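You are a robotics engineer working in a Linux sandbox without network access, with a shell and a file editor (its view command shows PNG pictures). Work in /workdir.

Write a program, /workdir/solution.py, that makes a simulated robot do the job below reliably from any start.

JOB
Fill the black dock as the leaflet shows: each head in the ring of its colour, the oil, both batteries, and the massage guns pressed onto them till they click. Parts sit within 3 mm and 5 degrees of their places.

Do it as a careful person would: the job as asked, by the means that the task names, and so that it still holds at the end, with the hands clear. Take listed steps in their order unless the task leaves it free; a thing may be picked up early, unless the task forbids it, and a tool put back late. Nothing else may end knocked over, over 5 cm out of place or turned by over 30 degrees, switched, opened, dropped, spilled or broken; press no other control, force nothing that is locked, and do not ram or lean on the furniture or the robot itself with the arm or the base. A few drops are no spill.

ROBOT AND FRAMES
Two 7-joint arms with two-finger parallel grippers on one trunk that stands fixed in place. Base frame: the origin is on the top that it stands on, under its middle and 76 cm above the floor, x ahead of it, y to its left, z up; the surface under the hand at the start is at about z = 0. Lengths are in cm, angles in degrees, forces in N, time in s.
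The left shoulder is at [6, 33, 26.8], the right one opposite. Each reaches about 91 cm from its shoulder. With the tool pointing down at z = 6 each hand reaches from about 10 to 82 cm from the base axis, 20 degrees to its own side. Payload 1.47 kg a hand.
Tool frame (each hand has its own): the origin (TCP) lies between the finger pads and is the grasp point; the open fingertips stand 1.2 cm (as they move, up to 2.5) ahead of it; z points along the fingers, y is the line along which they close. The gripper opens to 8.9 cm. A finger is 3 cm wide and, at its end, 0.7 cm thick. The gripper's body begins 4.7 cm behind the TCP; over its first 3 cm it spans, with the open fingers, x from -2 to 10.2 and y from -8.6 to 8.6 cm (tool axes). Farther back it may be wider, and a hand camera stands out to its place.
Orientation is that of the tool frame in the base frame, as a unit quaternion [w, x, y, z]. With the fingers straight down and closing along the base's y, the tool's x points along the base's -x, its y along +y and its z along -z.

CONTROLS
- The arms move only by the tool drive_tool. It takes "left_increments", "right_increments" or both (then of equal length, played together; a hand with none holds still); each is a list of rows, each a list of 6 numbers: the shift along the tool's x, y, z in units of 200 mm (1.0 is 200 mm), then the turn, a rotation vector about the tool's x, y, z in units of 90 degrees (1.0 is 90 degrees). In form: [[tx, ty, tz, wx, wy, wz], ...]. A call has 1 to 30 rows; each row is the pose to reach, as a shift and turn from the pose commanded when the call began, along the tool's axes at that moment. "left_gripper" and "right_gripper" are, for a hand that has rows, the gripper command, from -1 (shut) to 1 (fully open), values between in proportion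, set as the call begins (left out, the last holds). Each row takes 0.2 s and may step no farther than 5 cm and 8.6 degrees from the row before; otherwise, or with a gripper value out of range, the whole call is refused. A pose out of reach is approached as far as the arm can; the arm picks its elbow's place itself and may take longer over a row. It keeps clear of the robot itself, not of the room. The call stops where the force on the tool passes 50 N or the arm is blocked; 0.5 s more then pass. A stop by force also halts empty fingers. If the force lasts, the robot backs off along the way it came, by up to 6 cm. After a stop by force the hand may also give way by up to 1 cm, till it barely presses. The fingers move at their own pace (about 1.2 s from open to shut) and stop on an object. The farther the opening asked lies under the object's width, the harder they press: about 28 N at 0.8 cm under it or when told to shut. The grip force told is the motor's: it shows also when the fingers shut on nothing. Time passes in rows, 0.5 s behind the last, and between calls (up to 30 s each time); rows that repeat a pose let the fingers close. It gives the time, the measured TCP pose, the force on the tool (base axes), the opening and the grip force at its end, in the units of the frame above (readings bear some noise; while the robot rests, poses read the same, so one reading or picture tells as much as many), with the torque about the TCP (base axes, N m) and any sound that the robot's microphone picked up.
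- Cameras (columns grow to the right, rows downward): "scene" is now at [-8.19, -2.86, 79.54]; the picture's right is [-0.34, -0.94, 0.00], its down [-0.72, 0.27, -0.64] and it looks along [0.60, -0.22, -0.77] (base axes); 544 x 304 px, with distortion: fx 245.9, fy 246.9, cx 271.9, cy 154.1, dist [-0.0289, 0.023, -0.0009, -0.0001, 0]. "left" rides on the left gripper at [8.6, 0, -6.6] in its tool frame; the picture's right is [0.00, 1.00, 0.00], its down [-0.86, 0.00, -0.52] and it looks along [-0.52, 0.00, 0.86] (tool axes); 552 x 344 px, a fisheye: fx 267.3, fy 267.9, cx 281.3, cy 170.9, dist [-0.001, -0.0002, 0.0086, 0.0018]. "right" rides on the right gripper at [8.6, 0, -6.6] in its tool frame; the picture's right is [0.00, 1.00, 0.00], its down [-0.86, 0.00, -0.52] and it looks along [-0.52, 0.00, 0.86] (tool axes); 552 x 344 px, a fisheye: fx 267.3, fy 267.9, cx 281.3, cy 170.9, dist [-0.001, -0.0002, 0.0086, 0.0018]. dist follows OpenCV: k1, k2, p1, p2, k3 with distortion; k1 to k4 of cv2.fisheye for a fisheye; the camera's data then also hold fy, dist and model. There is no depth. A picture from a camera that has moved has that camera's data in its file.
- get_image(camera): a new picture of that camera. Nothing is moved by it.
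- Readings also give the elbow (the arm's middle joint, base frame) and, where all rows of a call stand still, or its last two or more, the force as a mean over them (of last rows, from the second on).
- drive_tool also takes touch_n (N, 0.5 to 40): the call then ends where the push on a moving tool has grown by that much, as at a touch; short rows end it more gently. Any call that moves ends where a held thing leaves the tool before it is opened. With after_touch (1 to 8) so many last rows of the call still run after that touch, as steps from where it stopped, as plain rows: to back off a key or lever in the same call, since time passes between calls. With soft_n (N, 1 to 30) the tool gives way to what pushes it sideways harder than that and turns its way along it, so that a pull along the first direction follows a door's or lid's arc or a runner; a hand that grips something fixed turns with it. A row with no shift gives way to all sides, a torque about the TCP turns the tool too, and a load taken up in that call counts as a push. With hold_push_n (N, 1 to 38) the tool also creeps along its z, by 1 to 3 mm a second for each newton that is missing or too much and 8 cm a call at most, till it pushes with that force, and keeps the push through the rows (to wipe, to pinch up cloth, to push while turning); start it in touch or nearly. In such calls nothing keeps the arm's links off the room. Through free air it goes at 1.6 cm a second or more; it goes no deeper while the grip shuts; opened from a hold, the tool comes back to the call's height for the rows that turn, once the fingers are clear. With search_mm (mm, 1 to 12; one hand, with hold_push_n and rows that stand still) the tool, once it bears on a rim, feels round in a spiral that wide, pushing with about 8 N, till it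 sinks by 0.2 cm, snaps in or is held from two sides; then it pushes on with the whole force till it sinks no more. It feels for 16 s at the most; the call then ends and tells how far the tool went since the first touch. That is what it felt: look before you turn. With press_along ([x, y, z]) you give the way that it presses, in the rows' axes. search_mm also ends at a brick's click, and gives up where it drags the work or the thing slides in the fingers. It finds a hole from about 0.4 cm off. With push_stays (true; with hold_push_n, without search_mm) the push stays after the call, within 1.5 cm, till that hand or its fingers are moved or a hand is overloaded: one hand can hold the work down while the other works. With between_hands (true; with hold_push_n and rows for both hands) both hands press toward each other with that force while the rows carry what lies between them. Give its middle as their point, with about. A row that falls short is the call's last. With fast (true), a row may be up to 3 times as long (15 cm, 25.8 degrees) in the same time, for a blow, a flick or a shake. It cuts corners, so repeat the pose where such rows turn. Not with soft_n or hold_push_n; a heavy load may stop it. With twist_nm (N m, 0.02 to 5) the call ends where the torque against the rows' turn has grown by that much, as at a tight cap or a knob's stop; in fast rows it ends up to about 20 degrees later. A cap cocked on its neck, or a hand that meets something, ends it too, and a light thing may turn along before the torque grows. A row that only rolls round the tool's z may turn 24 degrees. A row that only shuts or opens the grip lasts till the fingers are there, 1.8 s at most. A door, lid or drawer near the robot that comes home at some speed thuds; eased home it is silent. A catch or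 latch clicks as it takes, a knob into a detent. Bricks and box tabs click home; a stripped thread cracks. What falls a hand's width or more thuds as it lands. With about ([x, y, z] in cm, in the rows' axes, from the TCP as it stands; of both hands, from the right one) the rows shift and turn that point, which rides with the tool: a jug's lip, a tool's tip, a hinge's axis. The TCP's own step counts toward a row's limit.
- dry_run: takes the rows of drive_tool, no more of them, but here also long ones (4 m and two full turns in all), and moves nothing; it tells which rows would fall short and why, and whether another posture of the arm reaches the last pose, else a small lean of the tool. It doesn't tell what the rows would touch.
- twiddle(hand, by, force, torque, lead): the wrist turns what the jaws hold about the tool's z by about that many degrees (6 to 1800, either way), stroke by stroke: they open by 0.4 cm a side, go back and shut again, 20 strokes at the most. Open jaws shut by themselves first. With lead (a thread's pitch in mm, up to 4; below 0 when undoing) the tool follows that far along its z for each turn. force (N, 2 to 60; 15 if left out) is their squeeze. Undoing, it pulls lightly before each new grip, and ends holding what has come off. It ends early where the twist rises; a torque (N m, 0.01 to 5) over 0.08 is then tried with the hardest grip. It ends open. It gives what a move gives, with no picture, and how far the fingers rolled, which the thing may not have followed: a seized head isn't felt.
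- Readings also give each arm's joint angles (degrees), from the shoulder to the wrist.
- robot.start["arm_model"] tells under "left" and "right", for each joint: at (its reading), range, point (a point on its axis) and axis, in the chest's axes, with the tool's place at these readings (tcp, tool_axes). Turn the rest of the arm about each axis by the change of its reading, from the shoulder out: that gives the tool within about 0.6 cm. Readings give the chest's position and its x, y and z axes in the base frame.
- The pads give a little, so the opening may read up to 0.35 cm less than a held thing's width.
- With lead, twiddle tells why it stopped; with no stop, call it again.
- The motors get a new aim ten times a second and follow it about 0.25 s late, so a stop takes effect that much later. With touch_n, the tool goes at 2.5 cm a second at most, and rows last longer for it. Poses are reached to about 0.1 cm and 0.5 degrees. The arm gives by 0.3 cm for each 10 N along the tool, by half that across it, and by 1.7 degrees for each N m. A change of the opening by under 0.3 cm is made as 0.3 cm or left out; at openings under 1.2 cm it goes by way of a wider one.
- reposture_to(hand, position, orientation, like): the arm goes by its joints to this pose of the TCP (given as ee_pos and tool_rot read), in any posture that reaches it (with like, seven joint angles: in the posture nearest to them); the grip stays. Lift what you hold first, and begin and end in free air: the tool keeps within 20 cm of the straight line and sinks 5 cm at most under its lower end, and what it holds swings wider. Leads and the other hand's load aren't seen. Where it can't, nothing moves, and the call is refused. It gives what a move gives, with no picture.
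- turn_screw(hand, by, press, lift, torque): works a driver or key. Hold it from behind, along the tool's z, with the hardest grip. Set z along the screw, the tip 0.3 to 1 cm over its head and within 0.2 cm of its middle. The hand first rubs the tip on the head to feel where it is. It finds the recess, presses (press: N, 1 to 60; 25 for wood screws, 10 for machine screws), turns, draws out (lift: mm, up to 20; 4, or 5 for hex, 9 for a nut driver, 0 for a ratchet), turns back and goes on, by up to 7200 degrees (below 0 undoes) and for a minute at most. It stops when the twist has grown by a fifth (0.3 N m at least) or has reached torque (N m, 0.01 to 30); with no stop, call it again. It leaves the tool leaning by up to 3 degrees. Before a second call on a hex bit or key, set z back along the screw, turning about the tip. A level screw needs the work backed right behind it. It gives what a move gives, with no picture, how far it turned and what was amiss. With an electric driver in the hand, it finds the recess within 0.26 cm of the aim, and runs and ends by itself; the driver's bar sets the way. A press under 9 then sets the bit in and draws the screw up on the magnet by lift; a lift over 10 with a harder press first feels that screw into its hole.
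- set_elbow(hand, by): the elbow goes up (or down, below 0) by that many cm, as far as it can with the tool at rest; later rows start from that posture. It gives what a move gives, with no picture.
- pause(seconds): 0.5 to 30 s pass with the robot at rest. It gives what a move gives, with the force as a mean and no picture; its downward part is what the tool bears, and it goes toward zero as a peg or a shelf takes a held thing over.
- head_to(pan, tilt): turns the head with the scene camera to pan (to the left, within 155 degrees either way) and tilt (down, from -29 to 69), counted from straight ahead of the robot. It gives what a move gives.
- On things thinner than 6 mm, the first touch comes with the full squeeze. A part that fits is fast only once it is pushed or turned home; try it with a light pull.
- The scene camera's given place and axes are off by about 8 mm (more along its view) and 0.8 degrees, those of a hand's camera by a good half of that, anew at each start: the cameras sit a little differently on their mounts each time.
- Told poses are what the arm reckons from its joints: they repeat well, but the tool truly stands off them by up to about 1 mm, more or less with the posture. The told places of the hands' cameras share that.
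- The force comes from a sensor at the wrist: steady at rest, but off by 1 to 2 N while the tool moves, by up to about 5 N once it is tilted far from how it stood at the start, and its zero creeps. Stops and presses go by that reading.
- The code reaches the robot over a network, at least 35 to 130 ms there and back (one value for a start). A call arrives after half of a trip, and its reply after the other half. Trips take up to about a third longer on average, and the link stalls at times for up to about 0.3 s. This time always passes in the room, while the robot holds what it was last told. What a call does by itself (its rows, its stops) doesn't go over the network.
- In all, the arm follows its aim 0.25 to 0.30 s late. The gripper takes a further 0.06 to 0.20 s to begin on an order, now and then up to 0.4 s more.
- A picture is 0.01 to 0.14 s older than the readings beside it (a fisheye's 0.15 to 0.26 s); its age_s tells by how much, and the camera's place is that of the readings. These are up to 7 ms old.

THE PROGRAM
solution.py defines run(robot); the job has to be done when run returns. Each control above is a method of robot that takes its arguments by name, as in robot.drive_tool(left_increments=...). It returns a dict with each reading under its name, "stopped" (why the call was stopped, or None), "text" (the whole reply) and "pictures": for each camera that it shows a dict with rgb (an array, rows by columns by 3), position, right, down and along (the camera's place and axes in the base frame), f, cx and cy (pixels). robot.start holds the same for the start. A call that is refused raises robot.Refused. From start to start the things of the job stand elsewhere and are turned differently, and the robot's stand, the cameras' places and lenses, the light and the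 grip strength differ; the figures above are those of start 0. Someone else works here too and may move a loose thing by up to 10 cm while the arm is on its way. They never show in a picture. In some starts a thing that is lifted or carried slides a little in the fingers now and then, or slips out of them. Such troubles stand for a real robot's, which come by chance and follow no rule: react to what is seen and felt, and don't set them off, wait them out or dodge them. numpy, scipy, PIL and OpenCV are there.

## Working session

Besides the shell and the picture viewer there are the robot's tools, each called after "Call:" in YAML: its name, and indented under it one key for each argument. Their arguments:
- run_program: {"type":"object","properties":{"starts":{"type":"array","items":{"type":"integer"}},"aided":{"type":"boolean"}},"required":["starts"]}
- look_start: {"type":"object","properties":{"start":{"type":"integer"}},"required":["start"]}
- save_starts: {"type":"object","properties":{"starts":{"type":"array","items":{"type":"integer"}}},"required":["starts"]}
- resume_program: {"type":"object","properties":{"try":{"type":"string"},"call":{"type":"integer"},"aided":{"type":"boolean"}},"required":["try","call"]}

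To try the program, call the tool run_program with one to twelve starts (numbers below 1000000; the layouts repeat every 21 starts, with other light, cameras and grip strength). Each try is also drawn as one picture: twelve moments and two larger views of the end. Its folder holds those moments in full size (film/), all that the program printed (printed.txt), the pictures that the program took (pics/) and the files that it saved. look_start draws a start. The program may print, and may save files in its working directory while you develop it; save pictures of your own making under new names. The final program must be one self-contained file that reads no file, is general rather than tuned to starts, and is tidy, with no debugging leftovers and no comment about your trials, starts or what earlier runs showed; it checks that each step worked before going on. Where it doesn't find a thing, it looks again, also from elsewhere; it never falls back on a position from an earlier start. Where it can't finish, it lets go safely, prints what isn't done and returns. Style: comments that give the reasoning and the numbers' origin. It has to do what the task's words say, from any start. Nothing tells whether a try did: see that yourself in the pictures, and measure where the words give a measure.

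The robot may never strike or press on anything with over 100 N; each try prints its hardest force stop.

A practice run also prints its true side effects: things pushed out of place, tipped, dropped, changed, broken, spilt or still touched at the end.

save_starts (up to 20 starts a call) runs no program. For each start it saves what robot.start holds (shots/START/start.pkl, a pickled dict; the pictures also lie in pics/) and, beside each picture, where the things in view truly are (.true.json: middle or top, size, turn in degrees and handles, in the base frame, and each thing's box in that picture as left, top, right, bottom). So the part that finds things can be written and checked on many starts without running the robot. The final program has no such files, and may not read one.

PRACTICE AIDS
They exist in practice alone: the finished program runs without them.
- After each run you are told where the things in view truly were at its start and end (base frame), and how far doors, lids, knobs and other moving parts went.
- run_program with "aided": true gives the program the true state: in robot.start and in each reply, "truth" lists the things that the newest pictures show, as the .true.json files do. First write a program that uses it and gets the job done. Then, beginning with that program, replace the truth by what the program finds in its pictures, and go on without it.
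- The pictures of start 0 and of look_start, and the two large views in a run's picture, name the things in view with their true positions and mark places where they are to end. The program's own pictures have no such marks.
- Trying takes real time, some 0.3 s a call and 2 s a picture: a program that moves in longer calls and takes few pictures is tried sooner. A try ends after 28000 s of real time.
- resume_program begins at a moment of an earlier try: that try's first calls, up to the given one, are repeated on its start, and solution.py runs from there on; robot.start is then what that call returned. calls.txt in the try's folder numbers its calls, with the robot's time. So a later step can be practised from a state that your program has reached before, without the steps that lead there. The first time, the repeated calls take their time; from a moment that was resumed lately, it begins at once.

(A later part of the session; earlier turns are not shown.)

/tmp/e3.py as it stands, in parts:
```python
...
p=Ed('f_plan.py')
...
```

Call:
run_program:
  starts: [1000,1001,1002,1003,1004,1005,1006,1007]

```text
start 1000: the program ran to its end; ended at 708 s after 307 calls; force stops 0; side effects: none; picture: runs/032_start1000/film.png
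truly, at the start (base frame, cm): massage gun dock middle [56.3, -26.0, 1.4], turned 86.0 degrees; ball massage head middle [61.2, -5.3, 3.9], turned 85.0 degrees; flat massage head middle [62.5, 10.7, 3.0], turned 85.0 degrees; bullet massage head middle [61.3, -48.7, 3.8], turned 91.0 degrees; fork massage head middle [61.9, 2.7, 3.6], turned 85.0 degrees; wedge massage head middle [61.7, -64.7, 3.6], turned 91.0 degrees; cushion massage head middle [59.1, -57.9, 3.5], turned -35.0 degrees; massage oil bottle middle [52.6, -46.3, 5.4], turned 91.0 degrees; gun battery middle [53.0, -67.3, 4.1], turned 91.0 degrees; gun battery middle [54.1, 13.8, 4.1], turned 85.0 degrees; massage gun middle [52.8, -56.8, 6.0], turned -179.0 degrees; massage gun middle [52.5, -1.2, 3.0], turned -26.0 degrees; right massage gun parts tray middle [57.2, 3.1, 1.0], turned 85.0 degrees; massage gun dock leaflet middle [25.2, -16.3, 13.3], turned 83.0 degrees; left massage gun parts tray middle [56.8, -56.8, 1.0], turned 91.0 degrees; table box left latch middle [31.3, 32.7, 11.9], turned to 148.0 degrees (shut 0.0, open 150.0)
truly, at the end (base frame, cm): massage gun dock middle [56.3, -26.0, 1.4], turned 86.0 degrees; ball massage head middle [63.1, -33.8, 4.3], turned 84.0 degrees; flat massage head middle [63.5, -26.4, 3.4], turned 55.0 degrees; bullet massage head middle [64.0, -19.0, 4.2], turned 117.0 degrees; fork massage head middle [57.2, -33.4, 4.0], turned 85.0 degrees; wedge massage head middle [57.8, -26.0, 4.0], turned 88.0 degrees; cushion massage head middle [58.3, -18.5, 3.9], turned -25.0 degrees; massage oil bottle middle [50.4, -25.6, 5.8], turned 148.0 degrees; gun battery middle [50.8, -18.1, 4.5], turned -94.0 degrees; gun battery middle [49.9, -33.0, 4.5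], turned 86.0 degrees; massage gun middle [50.4, -33.0, 11.9], turned 86.0 degrees; massage gun middle [51.3, -18.2, 11.9], turned 86.0 degrees; table box left latch middle [31.3, 32.7, 11.9], turned to 148.0 degrees (shut 0.0, open 150.0); storage box middle [31.0, 50.0, 8.0], turned 91.0 degrees; green t-shirt middle [53.7, 48.0, 3.0], its own corners (two of the hem, then the upper outer ends) [[61.4, 45.9, 0.2], [54.8, 50.9, 0.5], [54.9, 56.6, 0.1], [59.2, 39.1, 0.1]], the middle of its top edge [43.8, 50.5, 0.9], 18% lying open; left massage gun parts tray middle [56.8, -56.8, 1.0], turned 91.0 degrees
truly, parts that move: table box left latch turns from 0 (shut) to 150 (open) degrees: 148 at the start, 148 to 148 on the way, 148 at the end
The dock is filled and both guns have clicked.

start 1001: the program ran to its end; ended at 818 s after 366 calls; force stops 0; side effects: none; picture: runs/032_start1001/film.png
truly, at the start (base frame, cm): massage gun dock middle [57.1, -21.2, 1.4], turned 86.0 degrees; ball massage head middle [64.4, -1.2, 3.9], turned 90.0 degrees; flat massage head middle [64.3, 14.8, 3.0], turned 90.0 degrees; bullet massage head middle [66.7, -41.7, 3.8], turned 90.0 degrees; fork massage head middle [64.3, 6.8, 3.6], turned 90.0 degrees; wedge massage head middle [66.7, -57.7, 3.6], turned 90.0 degrees; cushion massage head middle [65.9, -47.0, 3.5], turned -123.0 degrees; massage oil bottle middle [58.0, -39.1, 5.4], turned 90.0 degrees; gun battery middle [58.0, -60.1, 4.1], turned 90.0 degrees; gun battery middle [55.6, 17.1, 4.1], turned 90.0 degrees; massage gun middle [58.0, -49.6, 6.0], turned 180.0 degrees; massage gun middle [58.1, 1.1, 2.6], turned 61.0 degrees; right massage gun parts tray middle [59.6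, 6.8, 1.0], turned 90.0 degrees; left massage gun parts tray middle [62.0, -49.7, 1.0], turned 90.0 degrees; massage gun dock leaflet middle [23.0, -8.5, 13.3], turned 96.0 degrees; table box left latch middle [36.3, 37.7, 11.9], turned to 148.0 degrees (shut 0.0, open 150.0)
truly, at the end (base frame, cm): massage gun dock middle [57.1, -21.2, 1.4], turned 86.0 degrees; ball massage head middle [63.9, -29.2, 4.3], turned 61.0 degrees; flat massage head middle [64.3, -21.8, 3.4], turned 67.0 degrees; bullet massage head middle [64.8, -14.2, 4.2], turned 110.0 degrees; fork massage head middle [58.1, -28.7, 4.0], turned 85.0 degrees; wedge massage head middle [58.6, -21.3, 4.0], turned 86.0 degrees; cushion massage head middle [59.1, -13.8, 3.9], turned -143.0 degrees; massage oil bottle middle [51.2, -20.8, 5.8], turned 147.0 degrees; gun battery middle [51.6, -13.4, 4.5], turned -94.0 degrees; gun battery middle [50.7, -28.2, 4.5], turned 86.0 degrees; massage gun middle [51.2, -28.3, 11.9], turned 86.0 degrees; massage gun middle [52.1, -13.4, 11.9], turned 86.0 degrees; table box left latch middle [36.3, 37.7, 11.9], turned to 148.0 degrees (shut 0.0, open 150.0); storage box middle [36.0, 55.0, 8.0], turned 91.0 degrees; green t-shirt middle [58.7, 53.0, 3.0], its own corners (two of the hem, then the upper outer ends) [[66.4, 50.9, 0.2], [59.8, 55.9, 0.5], [59.9, 61.6, 0.1], [64.2, 44.1, 0.1]], the middle of its top edge [48.8, 55.5, 0.9], 18% lying open; left massage gun parts tray middle [62.0, -49.7, 1.0], turned 90.0 degrees
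truly, parts that move: table box left latch turns from 0 (shut) to 150 (open) degrees: 148 at the start, 148 to 148 on the way, 148 at the end
The dock is filled and both guns have clicked.

start 1002: the program ran to its end; ended at 708 s after 331 calls; force stops 0; side effects: none; picture: runs/032_start1002/film.png
truly, at the start (base frame, cm): massage gun dock middle [54.8, -20.5, 1.4], turned 93.0 degrees; ball massage head middle [65.5, 0.7, 3.9], turned 86.0 degrees; flat massage head middle [66.5, 16.7, 3.0], turned 86.0 degrees; bullet massage head middle [65.7, -42.2, 3.8], turned 93.0 degrees; fork massage head middle [63.6, 10.5, 3.6], turned 141.0 degrees; wedge massage head middle [66.6, -58.2, 3.6], turned 93.0 degrees; cushion massage head middle [65.1, -47.5, 3.5], turned 176.0 degrees; massage oil bottle middle [56.9, -40.0, 5.4], turned 93.0 degrees; gun battery middle [58.0, -61.0, 4.1], turned 93.0 degrees; gun battery middle [58.0, 19.6, 4.1], turned 86.0 degrees; massage gun middle [57.4, -50.5, 6.0], turned -177.0 degrees; massage gun middle [57.3, 9.2, 6.0], turned -4.0 degrees; massage gun dock leaflet middle [22.6, -7.8, 13.3], turned 108.0 degrees; right massage gun parts tray middle [61.3, 9.0, 1.0], turned 86.0 degrees; left massage gun parts tray middle [61.4, -50.4, 1.0], turned 93.0 degrees; tee shirt middle [16.4, -51.0, 2.2], its own corners (two of the hem, then the upper outer ends) [[-9.1, -39.6, 0.3], [-9.0, -55.9, 0.9], [25.4, -60.5, 3.5], [26.5, -40.3, 4.6]], the middle of its top edge [38.5, -51.4, 0.8], 34% lying open
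truly, at the end (base frame, cm): massage gun dock middle [54.8, -20.5, 1.4], turned 93.0 degrees; ball massage head middle [62.4, -27.7, 4.3], turned 58.0 degrees; flat massage head middle [62.0, -20.1, 3.4], turned 27.0 degrees; bullet massage head middle [61.7, -12.7, 4.2], turned 114.0 degrees; fork massage head middle [56.5, -27.8, 4.0], turned 92.0 degrees; wedge massage head middle [56.2, -20.5, 4.0], turned 93.0 degrees; cushion massage head middle [55.9, -13.0, 3.9], turned 146.0 degrees; massage oil bottle middle [48.9, -20.8, 5.8], turned 150.0 degrees; gun battery middle [48.5, -13.3, 4.5], turned -87.0 degrees; gun battery middle [49.2, -28.3, 4.5], turned 93.0 degrees; massage gun middle [49.7, -28.2, 11.9], turned 93.0 degrees; massage gun middle [49.0, -13.3, 11.9], turned 93.0 degrees; table box left latch middle [36.3, 37.7, 11.9], turned to 148.0 degrees (shut 0.0, open 150.0); storage box middle [36.0, 55.0, 8.0], turned 91.0 degrees; green t-shirt middle [58.7, 53.0, 3.0], its own corners (two of the hem, then the upper outer ends) [[66.4, 50.9, 0.2], [59.8, 55.9, 0.5], [59.9, 61.6, 0.1], [64.2, 44.1, 0.1]], the middle of its top edge [48.8, 55.5, 0.9], 18% lying open; left massage gun parts tray middle [61.4, -50.4, 1.0], turned 93.0 degrees
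truly, parts that move: table box left latch turns from 0 (shut) to 150 (open) degrees: 148 at the start, 148 to 148 on the way, 148 at the end
The dock is filled and both guns have clicked.

start 1003: the program ran to its end; ended at 805 s after 359 calls; force stops 0; side effects: none; picture: runs/032_start1003/film.png
truly, at the start (base frame, cm): massage gun dock middle [62.1, -20.2, 1.4], turned 95.0 degrees; ball massage head middle [65.3, 1.8, 3.9], turned 87.0 degrees; flat massage head middle [66.0, 17.8, 3.0], turned 87.0 degrees; bullet massage head middle [65.5, -44.4, 3.8], turned 93.0 degrees; fork massage head middle [65.6, 9.9, 3.6], turned 87.0 degrees; wedge massage head middle [66.4, -60.3, 3.6], turned 93.0 degrees; cushion massage head middle [64.8, -49.6, 3.5], turned -81.0 degrees; massage oil bottle middle [56.7, -42.3, 5.4], turned 93.0 degrees; gun battery middle [57.9, -63.2, 4.1], turned 93.0 degrees; gun battery middle [57.4, 20.6, 4.1], turned 87.0 degrees; massage gun middle [57.3, -52.7, 6.0], turned -177.0 degrees; massage gun middle [57.0, 6.4, 3.0], turned -20.0 degrees; massage gun dock leaflet middle [26.1, -7.3, 13.3], turned 88.0 degrees; right massage gun parts tray middle [60.9, 10.0, 1.0], turned 87.0 degrees; sports vest middle [18.0, -80.7, 3.7], its own corners (two of the hem, then the upper outer ends) [[38.6, -84.7, 0.2], [-4.3, -78.4, 0.9], [8.7, -81.5, 4.1], [31.2, -84.8, 4.0]], the middle of its top edge [20.4, -82.1, 7.2], 30% lying open; shorts middle [16.1, -70.9, 1.0], its own corners (two of the hem, then the upper outer ends) [[42.3, -80.6, 0.2], [37.3, -57.5, 0.2], [-9.2, -63.8, 1.4], [-3.7, -83.6, 0.2]], the middle of its top edge [-7.2, -72.0, 0.6], 49% lying open
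truly, at the end (base frame, cm): massage gun dock middle [62.1, -20.2, 1.4], turned 95.0 degrees; ball massage head middle [70.0, -27.0, 4.3], turned 93.0 degrees; flat massage head middle [69.3, -19.5, 3.4], turned 31.0 degrees; bullet massage head middle [68.7, -12.1, 4.2], turned 123.0 degrees; fork massage head middle [64.1, -27.4, 4.0], turned 94.0 degrees; wedge massage head middle [63.5, -20.0, 4.0], turned 95.0 degrees; cushion massage head middle [62.9, -12.5, 3.9], turned -102.0 degrees; massage oil bottle middle [56.2, -20.7, 5.8], turned 153.0 degrees; gun battery middle [55.5, -13.3, 4.5], turned -85.0 degrees; gun battery middle [56.8, -28.2, 4.5], turned 95.0 degrees; massage gun middle [57.3, -28.1, 11.9], turned 95.0 degrees; massage gun middle [56.0, -13.2, 11.9], turned 95.0 degrees; table box left latch middle [36.3, 37.7, 11.9], turned to 148.0 degrees (shut 0.0, open 150.0); storage box middle [36.0, 55.0, 8.0], turned 91.0 degrees; green t-shirt middle [58.7, 53.0, 3.0], its own corners (two of the hem, then the upper outer ends) [[66.4, 50.9, 0.2], [59.8, 55.9, 0.5], [59.9, 61.6, 0.1], [64.2, 44.1, 0.1]], the middle of its top edge [48.8, 55.5, 0.9], 18% lying open; left massage gun parts tray middle [61.3, -52.6, 1.0], turned 93.0 degrees
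truly, parts that move: table box left latch turns from 0 (shut) to 150 (open) degrees: 148 at the start, 148 to 148 on the way, 148 at the end
The dock is filled and both guns have clicked.

start 1004: the program ran to its end; ended at 677 s after 309 calls; force stops 0; side effects: none; picture: runs/032_start1004/film.png
truly, at the start (base frame, cm): massage gun dock middle [59.2, -26.0, 1.4], turned 95.0 degrees; ball massage head middle [66.8, -4.3, 3.9], turned 91.0 degrees; flat massage head middle [66.5, 11.7, 3.0], turned 91.0 degrees; bullet massage head middle [66.3, -49.7, 3.8], turned 88.0 degrees; fork massage head middle [66.7, 3.7, 3.6], turned 91.0 degrees; wedge massage head middle [65.6, -65.7, 3.6], turned 88.0 degrees; cushion massage head middle [66.0, -57.7, 3.5], turned 88.0 degrees; massage oil bottle middle [57.7, -46.7, 5.4], turned 88.0 degrees; gun battery middle [56.8, -67.7, 4.1], turned 88.0 degrees; gun battery middle [57.7, 13.9, 4.1], turned 91.0 degrees; massage gun middle [57.3, -57.2, 6.0], turned 178.0 degrees; massage gun middle [58.0, 3.4, 6.0], turned 1.0 degrees; massage gun dock leaflet middle [27.6, -16.5, 13.3], turned 96.0 degrees; shorts middle [16.1, -75.9, 1.0], its own corners (two of the hem, then the upper outer ends) [[42.3, -85.6, 0.2], [37.3, -62.5, 0.2], [-9.2, -68.8, 1.4], [-3.7, -88.6, 0.2]], the middle of its top edge [-7.2, -77.0, 0.6], 49% lying open; sports vest middle [18.0, -85.7, 3.7], its own corners (two of the hem, then the upper outer ends) [[38.6, -89.7, 0.2], [-4.3, -83.4, 0.9], [8.7, -86.5, 4.1], [31.2, -89.8, 4.0]], the middle of its top edge [20.4, -87.1, 7.2], 30% lying open; tee shirt middle [16.4, -56.0, 2.2], its own corners (two of the hem, then the upper outer ends) [[-9.1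, -44.6, 0.3], [-9.0, -60.9, 0.9], [25.4, -65.5, 3.5], [26.5, -45.3, 4.6]], the middle of its top edge [38.5, -56.4, 0.8], 34% lying open
truly, at the end (base frame, cm): massage gun dock middle [59.2, -26.0, 1.4], turned 95.0 degrees; ball massage head middle [67.1, -32.9, 4.3], turned 74.0 degrees; flat massage head middle [66.5, -25.4, 3.4], turned 54.0 degrees; bullet massage head middle [65.8, -17.9, 4.2], turned 123.0 degrees; fork massage head middle [61.2, -33.4, 4.0], turned 94.0 degrees; wedge massage head middle [60.6, -25.9, 4.0], turned 95.0 degrees; cushion massage head middle [60.1, -18.4, 3.9], turned 137.0 degrees; massage oil bottle middle [53.3, -26.5, 5.8], turned 141.0 degrees; gun battery middle [52.6, -19.0, 4.5], turned -85.0 degrees; gun battery middle [53.9, -33.9, 4.5], turned -85.0 degrees; massage gun middle [54.4, -33.9, 11.9], turned 95.0 degrees; massage gun middle [53.1, -19.0, 11.9], turned 95.0 degrees; table box left latch middle [36.3, 32.7, 11.9], turned to 148.0 degrees (shut 0.0, open 150.0); storage box middle [36.0, 50.0, 8.0], turned 91.0 degrees; green t-shirt middle [58.7, 48.0, 3.0], its own corners (two of the hem, then the upper outer ends) [[66.4, 45.9, 0.2], [59.8, 50.9, 0.5], [59.9, 56.6, 0.1], [64.2, 39.1, 0.1]], the middle of its top edge [48.8, 50.5, 0.9], 18% lying open; left massage gun parts tray middle [61.3, -57.5, 1.0], turned 88.0 degrees
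truly, parts that move: table box left latch turns from 0 (shut) to 150 (open) degrees: 148 at the start, 148 to 148 on the way, 148 at the end
The dock is filled and both guns have clicked.

start 1005: the program ran to its end; ended at 723 s after 319 calls; force stops 0; side effects: none; picture: runs/032_start1005/film.png
truly, at the start (base frame, cm): massage gun dock middle [58.0, -20.5, 1.4], turned -5.0 degrees; ball massage head middle [66.1, -0.7, 3.9], turned 92.0 degrees; flat massage head middle [65.5, 15.3, 3.0], turned 92.0 degrees; bullet massage head middle [66.3, -41.3, 3.8], turned 83.0 degrees; fork massage head middle [65.8, 7.3, 3.6], turned 92.0 degrees; wedge massage head middle [64.3, -57.1, 3.6], turned 83.0 degrees; cushion massage head middle [64.1, -51.3, 3.5], turned -27.0 degrees; massage oil bottle middle [58.0, -37.6, 5.4], turned 83.0 degrees; gun battery middle [55.4, -58.4, 4.1], turned 83.0 degrees; gun battery middle [56.7, 17.3, 4.1], turned 92.0 degrees; massage gun middle [55.3, -44.4, 6.0], turned -96.0 degrees; massage gun middle [57.1, 6.9, 6.0], turned 2.0 degrees; right massage gun parts tray middle [61.1, 7.1, 1.0], turned 92.0 degrees; sports vest middle [18.0, -80.7, 3.7], its own corners (two of the hem, then the upper outer ends) [[38.6, -84.7, 0.2], [-4.3, -78.4, 0.9], [8.7, -81.5, 4.1], [31.2, -84.8, 4.0]], the middle of its top edge [20.4, -82.1, 7.2], 30% lying open; shorts middle [16.1, -70.9, 1.0], its own corners (two of the hem, then the upper outer ends) [[42.3, -80.6, 0.2], [37.3, -57.5, 0.2], [-9.2, -63.8, 1.4], [-3.7, -83.6, 0.2]], the middle of its top edge [-7.2, -72.0, 0.6], 49% lying open; tee shirt middle [16.4, -51.0, 2.2], its own corners (two of the hem, then the upper outer ends) [[-9.1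, -39.6, 0.3], [-9.0, -55.9, 0.9], [25.4, -60.5, 3.5], [26.5, -40.3, 4.6]], the middle of its top edge [38.5, -51.4, 0.8], 34% lying open
truly, at the end (base frame, cm): massage gun dock middle [58.0, -20.5, 1.4], turned -5.0 degrees; ball massage head middle [49.8, -26.9, 4.3], turned 99.0 degrees; flat massage head middle [57.4, -27.7, 3.4], turned 114.0 degrees; bullet massage head middle [64.8, -28.4, 4.2], turned 125.0 degrees; fork massage head middle [50.3, -21.2, 4.0], turned 174.0 degrees; wedge massage head middle [57.9, -21.9, 4.0], turned 174.0 degrees; cushion massage head middle [65.4, -22.6, 3.9], turned 30.0 degrees; massage oil bottle middle [58.7, -14.5, 5.8], turned 44.0 degrees; gun battery middle [66.0, -15.2, 4.5], turned 174.0 degrees; gun battery middle [51.1, -13.9, 4.5], turned -5.0 degrees; massage gun middle [51.0, -14.4, 11.9], turned -5.0 degrees; massage gun middle [66.0, -15.7, 11.9], turned -6.0 degrees; table box left latch middle [36.3, 37.7, 11.9], turned to 148.0 degrees (shut 0.0, open 150.0); storage box middle [36.0, 55.0, 8.0], turned 91.0 degrees; left massage gun parts tray middle [60.7, -48.6, 1.0], turned 83.0 degrees; green t-shirt middle [58.7, 53.0, 3.0], its own corners (two of the hem, then the upper outer ends) [[66.4, 50.9, 0.2], [59.8, 55.9, 0.5], [59.9, 61.6, 0.1], [64.2, 44.1, 0.1]], the middle of its top edge [48.8, 55.5, 0.9], 18% lying open
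truly, parts that move: table box left latch turns from 0 (shut) to 150 (open) degrees: 148 at the start, 148 to 148 on the way, 148 at the end
The dock is filled and both guns have clicked.

start 1006: the program ran to its end; ended at 687 s after 301 calls; force stops 0; side effects: none; picture: runs/032_start1006/film.png
truly, at the start (base frame, cm): massage gun dock middle [57.9, -25.6, 1.4], turned 89.0 degrees; ball massage head middle [65.7, -5.9, 3.9], turned 88.0 degrees; flat massage head middle [66.2, 10.1, 3.0], turned 88.0 degrees; bullet massage head middle [66.4, -45.6, 3.8], turned 93.0 degrees; fork massage head middle [64.2, 0.6, 3.6], turned -166.0 degrees; wedge massage head middle [67.4, -61.5, 3.6], turned 93.0 degrees; cushion massage head middle [66.9, -53.6, 3.5], turned 93.0 degrees; massage oil bottle middle [57.6, -43.5, 5.4], turned 93.0 degrees; gun battery middle [58.8, -64.5, 4.1], turned 93.0 degrees; gun battery middle [57.6, 12.8, 4.1], turned 88.0 degrees; massage gun middle [58.2, -54.0, 6.0], turned -177.0 degrees; massage gun middle [57.3, 2.3, 6.0], turned -2.0 degrees; right massage gun parts tray middle [61.3, 2.3, 1.0], turned 88.0 degrees; massage gun dock leaflet middle [23.0, -18.3, 13.3], turned 88.0 degrees; table box left latch middle [36.3, 32.7, 11.9], turned to 148.0 degrees (shut 0.0, open 150.0); tee shirt middle [16.4, -56.0, 2.2], its own corners (two of the hem, then the upper outer ends) [[-9.1, -44.6, 0.3], [-9.0, -60.9, 0.9], [25.4, -65.5, 3.5], [26.5, -45.3, 4.6]], the middle of its top edge [38.5, -56.4, 0.8], 34% lying open
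truly, at the end (base frame, cm): massage gun dock middle [57.9, -25.6, 1.4], turned 89.0 degrees; ball massage head middle [65.0, -33.2, 4.3], turned 70.0 degrees; flat massage head middle [65.2, -25.7, 3.4], turned 62.0 degrees; bullet massage head middle [65.3, -18.2, 4.2], turned 120.0 degrees; fork massage head middle [59.2, -33.0, 4.0], turned 89.0 degrees; wedge massage head middle [59.3, -25.6, 4.0], turned 88.0 degrees; cushion massage head middle [59.5, -18.0, 3.9], turned 121.0 degrees; massage oil bottle middle [52.0, -25.4, 5.8], turned 153.0 degrees; gun battery middle [52.2, -17.9, 4.5], turned -91.0 degrees; gun battery middle [51.8, -32.9, 4.5], turned 88.0 degrees; massage gun middle [52.3, -33.0, 11.9], turned 88.0 degrees; massage gun middle [52.7, -17.9, 11.9], turned 89.0 degrees; table box left latch middle [36.3, 32.7, 11.9], turned to 148.0 degrees (shut 0.0, open 150.0); storage box middle [36.0, 50.0, 8.0], turned 91.0 degrees; green t-shirt middle [58.7, 48.0, 3.0], its own corners (two of the hem, then the upper outer ends) [[66.4, 45.9, 0.2], [59.8, 50.9, 0.5], [59.9, 56.6, 0.1], [64.2, 39.1, 0.1]], the middle of its top edge [48.8, 50.5, 0.9], 18% lying open; table box right latch middle [35.7, 67.3, 11.9], turned to 148.0 degrees (shut 0.0, open 150.0)
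truly, parts that move: table box left latch turns from 0 (shut) to 150 (open) degrees: 148 at the start, 148 to 148 on the way, 148 at the end; table box right latch turns from 0 (shut) to 150 (open) degrees: 148 at the start, 148 to 148 on the way, 148 at the end
The dock is filled and both guns have clicked.

start 1007: the program ran to its end; ended at 701 s after 312 calls; force stops 0; side effects: none; picture: runs/032_start1007/film.png
truly, at the start (base frame, cm): massage gun dock middle [60.0, -20.8, 1.4], turned -81.0 degrees; ball massage head middle [66.6, 0.8, 3.9], turned 90.0 degrees; flat massage head middle [66.7, 16.8, 3.0], turned 90.0 degrees; bullet massage head middle [66.9, -41.8, 3.8], turned 89.0 degrees; fork massage head middle [66.7, 8.8, 3.6], turned 90.0 degrees; wedge massage head middle [66.6, -57.8, 3.6], turned 89.0 degrees; cushion massage head middle [66.8, -49.8, 3.5], turned 89.0 degrees; massage oil bottle middle [58.3, -39.0, 5.4], turned 89.0 degrees; gun battery middle [57.9, -60.0, 4.1], turned 89.0 degrees; gun battery middle [58.1, 19.2, 4.1], turned 90.0 degrees; massage gun middle [58.1, -49.5, 6.0], turned 179.0 degrees; massage gun middle [58.0, 8.7, 6.0], turned 0.0 degrees; left massage gun parts tray middle [62.1, -49.7, 1.0], turned 89.0 degrees; massage gun dock leaflet middle [23.2, -8.9, 13.3], turned 85.0 degrees; right massage gun parts tray middle [62.0, 8.8, 1.0], turned 90.0 degrees; tee shirt middle [16.4, -51.0, 2.2], its own corners (two of the hem, then the upper outer ends) [[-9.1, -39.6, 0.3], [-9.0, -55.9, 0.9], [25.4, -60.5, 3.5], [26.5, -40.3, 4.6]], the middle of its top edge [38.5, -51.4, 0.8], 34% lying open
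truly, at the end (base frame, cm): massage gun dock middle [60.0, -20.8, 1.4], turned -81.0 degrees; ball massage head middle [51.6, -14.6, 4.3], turned 97.0 degrees; flat massage head middle [53.0, -22.0, 3.4], turned 61.0 degrees; bullet massage head middle [54.1, -29.4, 4.2], turned 114.0 degrees; fork massage head middle [57.4, -13.6, 4.0], turned 101.0 degrees; wedge massage head middle [58.6, -21.0, 4.0], turned 100.0 degrees; cushion massage head middle [59.9, -28.5, 3.9], turned 130.0 degrees; massage oil bottle middle [66.0, -19.9, 5.8], turned 140.0 degrees; gun battery middle [67.1, -27.2, 4.5], turned 100.0 degrees; gun battery middle [64.7, -12.4, 4.5], turned 99.0 degrees; massage gun middle [66.6, -27.2, 11.9], turned -81.0 degrees; massage gun middle [64.2, -12.5, 11.9], turned -81.0 degrees; table box left latch middle [36.3, 37.7, 11.9], turned to 148.0 degrees (shut 0.0, open 150.0); storage box middle [36.0, 55.0, 8.0], turned 91.0 degrees; green t-shirt middle [58.7, 53.0, 3.0], its own corners (two of the hem, then the upper outer ends) [[66.4, 50.9, 0.2], [59.8, 55.9, 0.5], [59.9, 61.6, 0.1], [64.2, 44.1, 0.1]], the middle of its top edge [48.8, 55.5, 0.9], 18% lying open; left massage gun parts tray middle [62.1, -49.7, 1.0], turned 89.0 degrees
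truly, parts that move: table box left latch turns from 0 (shut) to 150 (open) degrees: 148 at the start, 148 to 148 on the way, 148 at the end
The dock is filled and both guns have clicked.
```

```bash
cd /workdir; ls runs/032_start1000; cat runs/032_start1000/printed.txt | head; ls tools
```

```text
calls.txt
film
film.png
pics
printed.txt
solution.py
The dock is filled and both guns have clicked.
base.py
build.sh
collect.py
dev.py
e1.py
e2.py
e3.py
ed.py
laid.py
lay.py
lg.sh
meas.py
mont.py
moves.py
pk.py
rect.py
shapefit.py
shapefit2.py
shapes0.py
sim.py
slides.py
t1.py
t_fix.py
t_hold.py
t_hold2.py
t_holds.py
t_lab.py
t_leaf.py
t_lying.py
t_plan.py
t_put.py
t_put2.py
t_put3.py
t_rings.py
t_search.py
topview.py
vis0.py
wrap.py
wrong.py
yaws.py
```

View /workdir/runs/032_start1001/film.png

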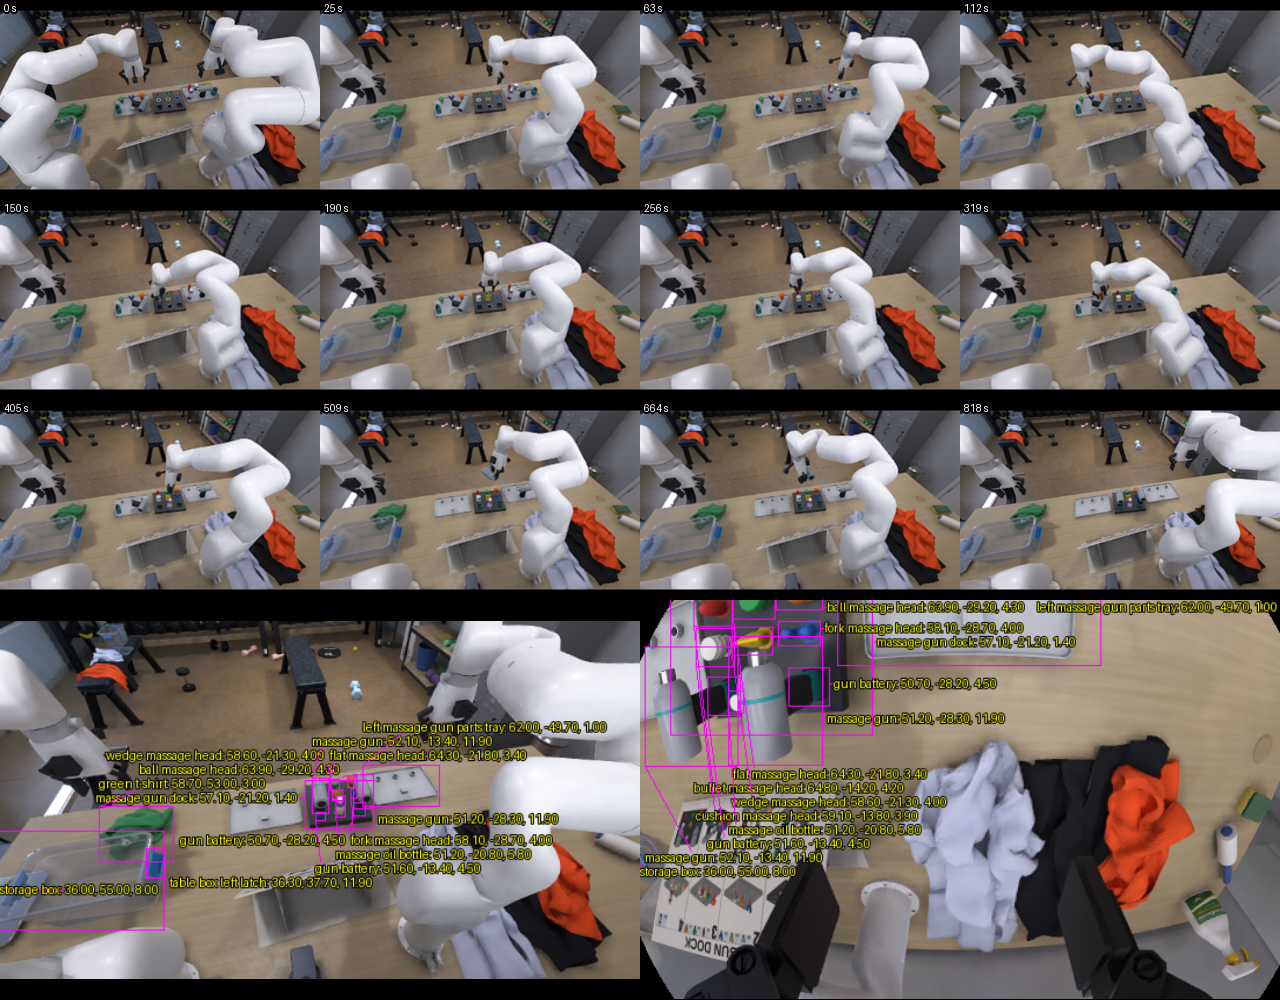

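```bash
cd /workdir; cat > tools/endcheck.py <<'E'
"""Compares the reported end truth (typed in, tools/ends.txt) with the dock's places."""
import numpy as np
ORDER=['ball','flat','bullet','fork','wedge','cushion','oil','bat','bat','gun','gun']
P={'ball':[(-7.5,-7.2)],'flat':[(0,-7.2)],'bullet':[(7.5,-7.2)],'fork':[(-7.5,-1.4)],'wedge':[(0,-1.4)],'cushion':[(7.5,-1.4)],'oil':[(0,6)],'bat':[(7.5,6),(-7.5,6)],'gun':[(7.5,5.5),(-7.5,5.5)]}
Zs={'ball':4.3,'flat':3.4,'bullet':4.2,'fork':4.0,'wedge':4.0,'cushion':3.9,'oil':5.8,'bat':4.5,'gun':11.9}
PER={'fork':180,'wedge':180,'bat':180,'gun':360}
for line in open('/workdir/tools/ends.txt'):
    if not line.strip(): continue
    name,dock,*parts=[s.strip() for s in line.split(';')]
    dx,dy,dyaw=map(float,dock.split())
    parts=[list(map(float,p.split())) for p in parts]
    best=None
    for yaw in dyaw+np.linspace(-.5,.5,11):   # the told turn is rounded to a degree
        c,s=np.cos(np.radians(yaw)),np.sin(np.radians(yaw))
        d=[min(np.hypot(dx+c*a-s*b-p[0],dy+s*a+c*b-p[1]) for a,b in P[k]) for k,p in zip(ORDER,parts)]
        if best is None or np.sum(np.square(d))<np.sum(np.square(best)): best=d
    dz=[abs(p[2]-Zs[k]) for k,p in zip(ORDER,parts)]
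    da=[abs((p[3]-dyaw+PER[k]/2)%PER[k]-PER[k]/2) if k in PER else 0 for k,p in zip(ORDER,parts)]
    print(name,'xy max %.2f (%s)  z max %.1f  turn max %.0f (%s)'%(max(best),ORDER[int(np.argmax(best))],max(dz),max(da),ORDER[int(np.argmax(da))]))
E
cat > tools/ends.txt <<'E'
1000; 56.3 -26.0 86; 63.1 -33.8 4.3 84; 63.5 -26.4 3.4 55; 64.0 -19.0 4.2 117; 57.2 -33.4 4.0 85; 57.8 -26.0 4.0 88; 58.3 -18.5 3.9 0; 50.4 -25.6 5.8 0; 50.8 -18.1 4.5 -94; 49.9 -33.0 4.5 86; 50.4 -33.0 11.9 86; 51.3 -18.2 11.9 86
1001; 57.1 -21.2 86; 63.9 -29.2 4.3 0; 64.3 -21.8 3.4 0; 64.8 -14.2 4.2 0; 58.1 -28.7 4.0 85; 58.6 -21.3 4.0 86; 59.1 -13.8 3.9 0; 51.2 -20.8 5.8 0; 51.6 -13.4 4.5 -94; 50.7 -28.2 4.5 86; 51.2 -28.3 11.9 86; 52.1 -13.4 11.9 86
1002; 54.8 -20.5 93; 62.4 -27.7 4.3 0; 62.0 -20.1 3.4 0; 61.7 -12.7 4.2 0; 56.5 -27.8 4.0 92; 56.2 -20.5 4.0 93; 55.9 -13.0 3.9 0; 48.9 -20.8 5.8 0; 48.5 -13.3 4.5 -87; 49.2 -28.3 4.5 93; 49.7 -28.2 11.9 93; 49.0 -13.3 11.9 93
1003; 62.1 -20.2 95; 70.0 -27.0 4.3 0; 69.3 -19.5 3.4 0; 68.7 -12.1 4.2 0; 64.1 -27.4 4.0 94; 63.5 -20.0 4.0 95; 62.9 -12.5 3.9 0; 56.2 -20.7 5.8 0; 55.5 -13.3 4.5 -85; 56.8 -28.2 4.5 95; 57.3 -28.1 11.9 95; 56.0 -13.2 11.9 95
1004; 59.2 -26.0 95; 67.1 -32.9 4.3 0; 66.5 -25.4 3.4 0; 65.8 -17.9 4.2 0; 61.2 -33.4 4.0 94; 60.6 -25.9 4.0 95; 60.1 -18.4 3.9 0; 53.3 -26.5 5.8 0; 52.6 -19.0 4.5 -85; 53.9 -33.9 4.5 -85; 54.4 -33.9 11.9 95; 53.1 -19.0 11.9 95
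1005; 58.0 -20.5 -5; 49.8 -26.9 4.3 0; 57.4 -27.7 3.4 0; 64.8 -28.4 4.2 0; 50.3 -21.2 4.0 174; 57.9 -21.9 4.0 174; 65.4 -22.6 3.9 0; 58.7 -14.5 5.8 0; 66.0 -15.2 4.5 174; 51.1 -13.9 4.5 -5; 51.0 -14.4 11.9 -5; 66.0 -15.7 11.9 -6
1006; 57.9 -25.6 89; 65.0 -33.2 4.3 0; 65.2 -25.7 3.4 0; 65.3 -18.2 4.2 0; 59.2 -33.0 4.0 89; 59.3 -25.6 4.0 88; 59.5 -18.0 3.9 0; 52.0 -25.4 5.8 0; 52.2 -17.9 4.5 -91; 51.8 -32.9 4.5 88; 52.3 -33.0 11.9 88; 52.7 -17.9 11.9 89
1007; 60.0 -20.8 -81; 51.6 -14.6 4.3 0; 53.0 -22.0 3.4 0; 54.1 -29.4 4.2 0; 57.4 -13.6 4.0 101; 58.6 -21.0 4.0 100; 59.9 -28.5 3.9 0; 66.0 -19.9 5.8 0; 67.1 -27.2 4.5 100; 64.7 -12.4 4.5 99; 66.6 -27.2 11.9 -81; 64.2 -12.5 11.9 -81
E
python tools/endcheck.py
```

```text
1000 xy max 0.18 (fork)  z max 0.0  turn max 2 (wedge)
1001 xy max 0.14 (flat)  z max 0.0  turn max 1 (fork)
1002 xy max 0.13 (fork)  z max 0.0  turn max 1 (fork)
1003 xy max 0.16 (fork)  z max 0.0  turn max 1 (fork)
1004 xy max 0.12 (flat)  z max 0.0  turn max 1 (fork)
1005 xy max 0.15 (oil)  z max 0.0  turn max 1 (fork)
1006 xy max 0.15 (gun)  z max 0.0  turn max 1 (wedge)
1007 xy max 0.12 (oil)  z max 0.0  turn max 2 (fork)
```

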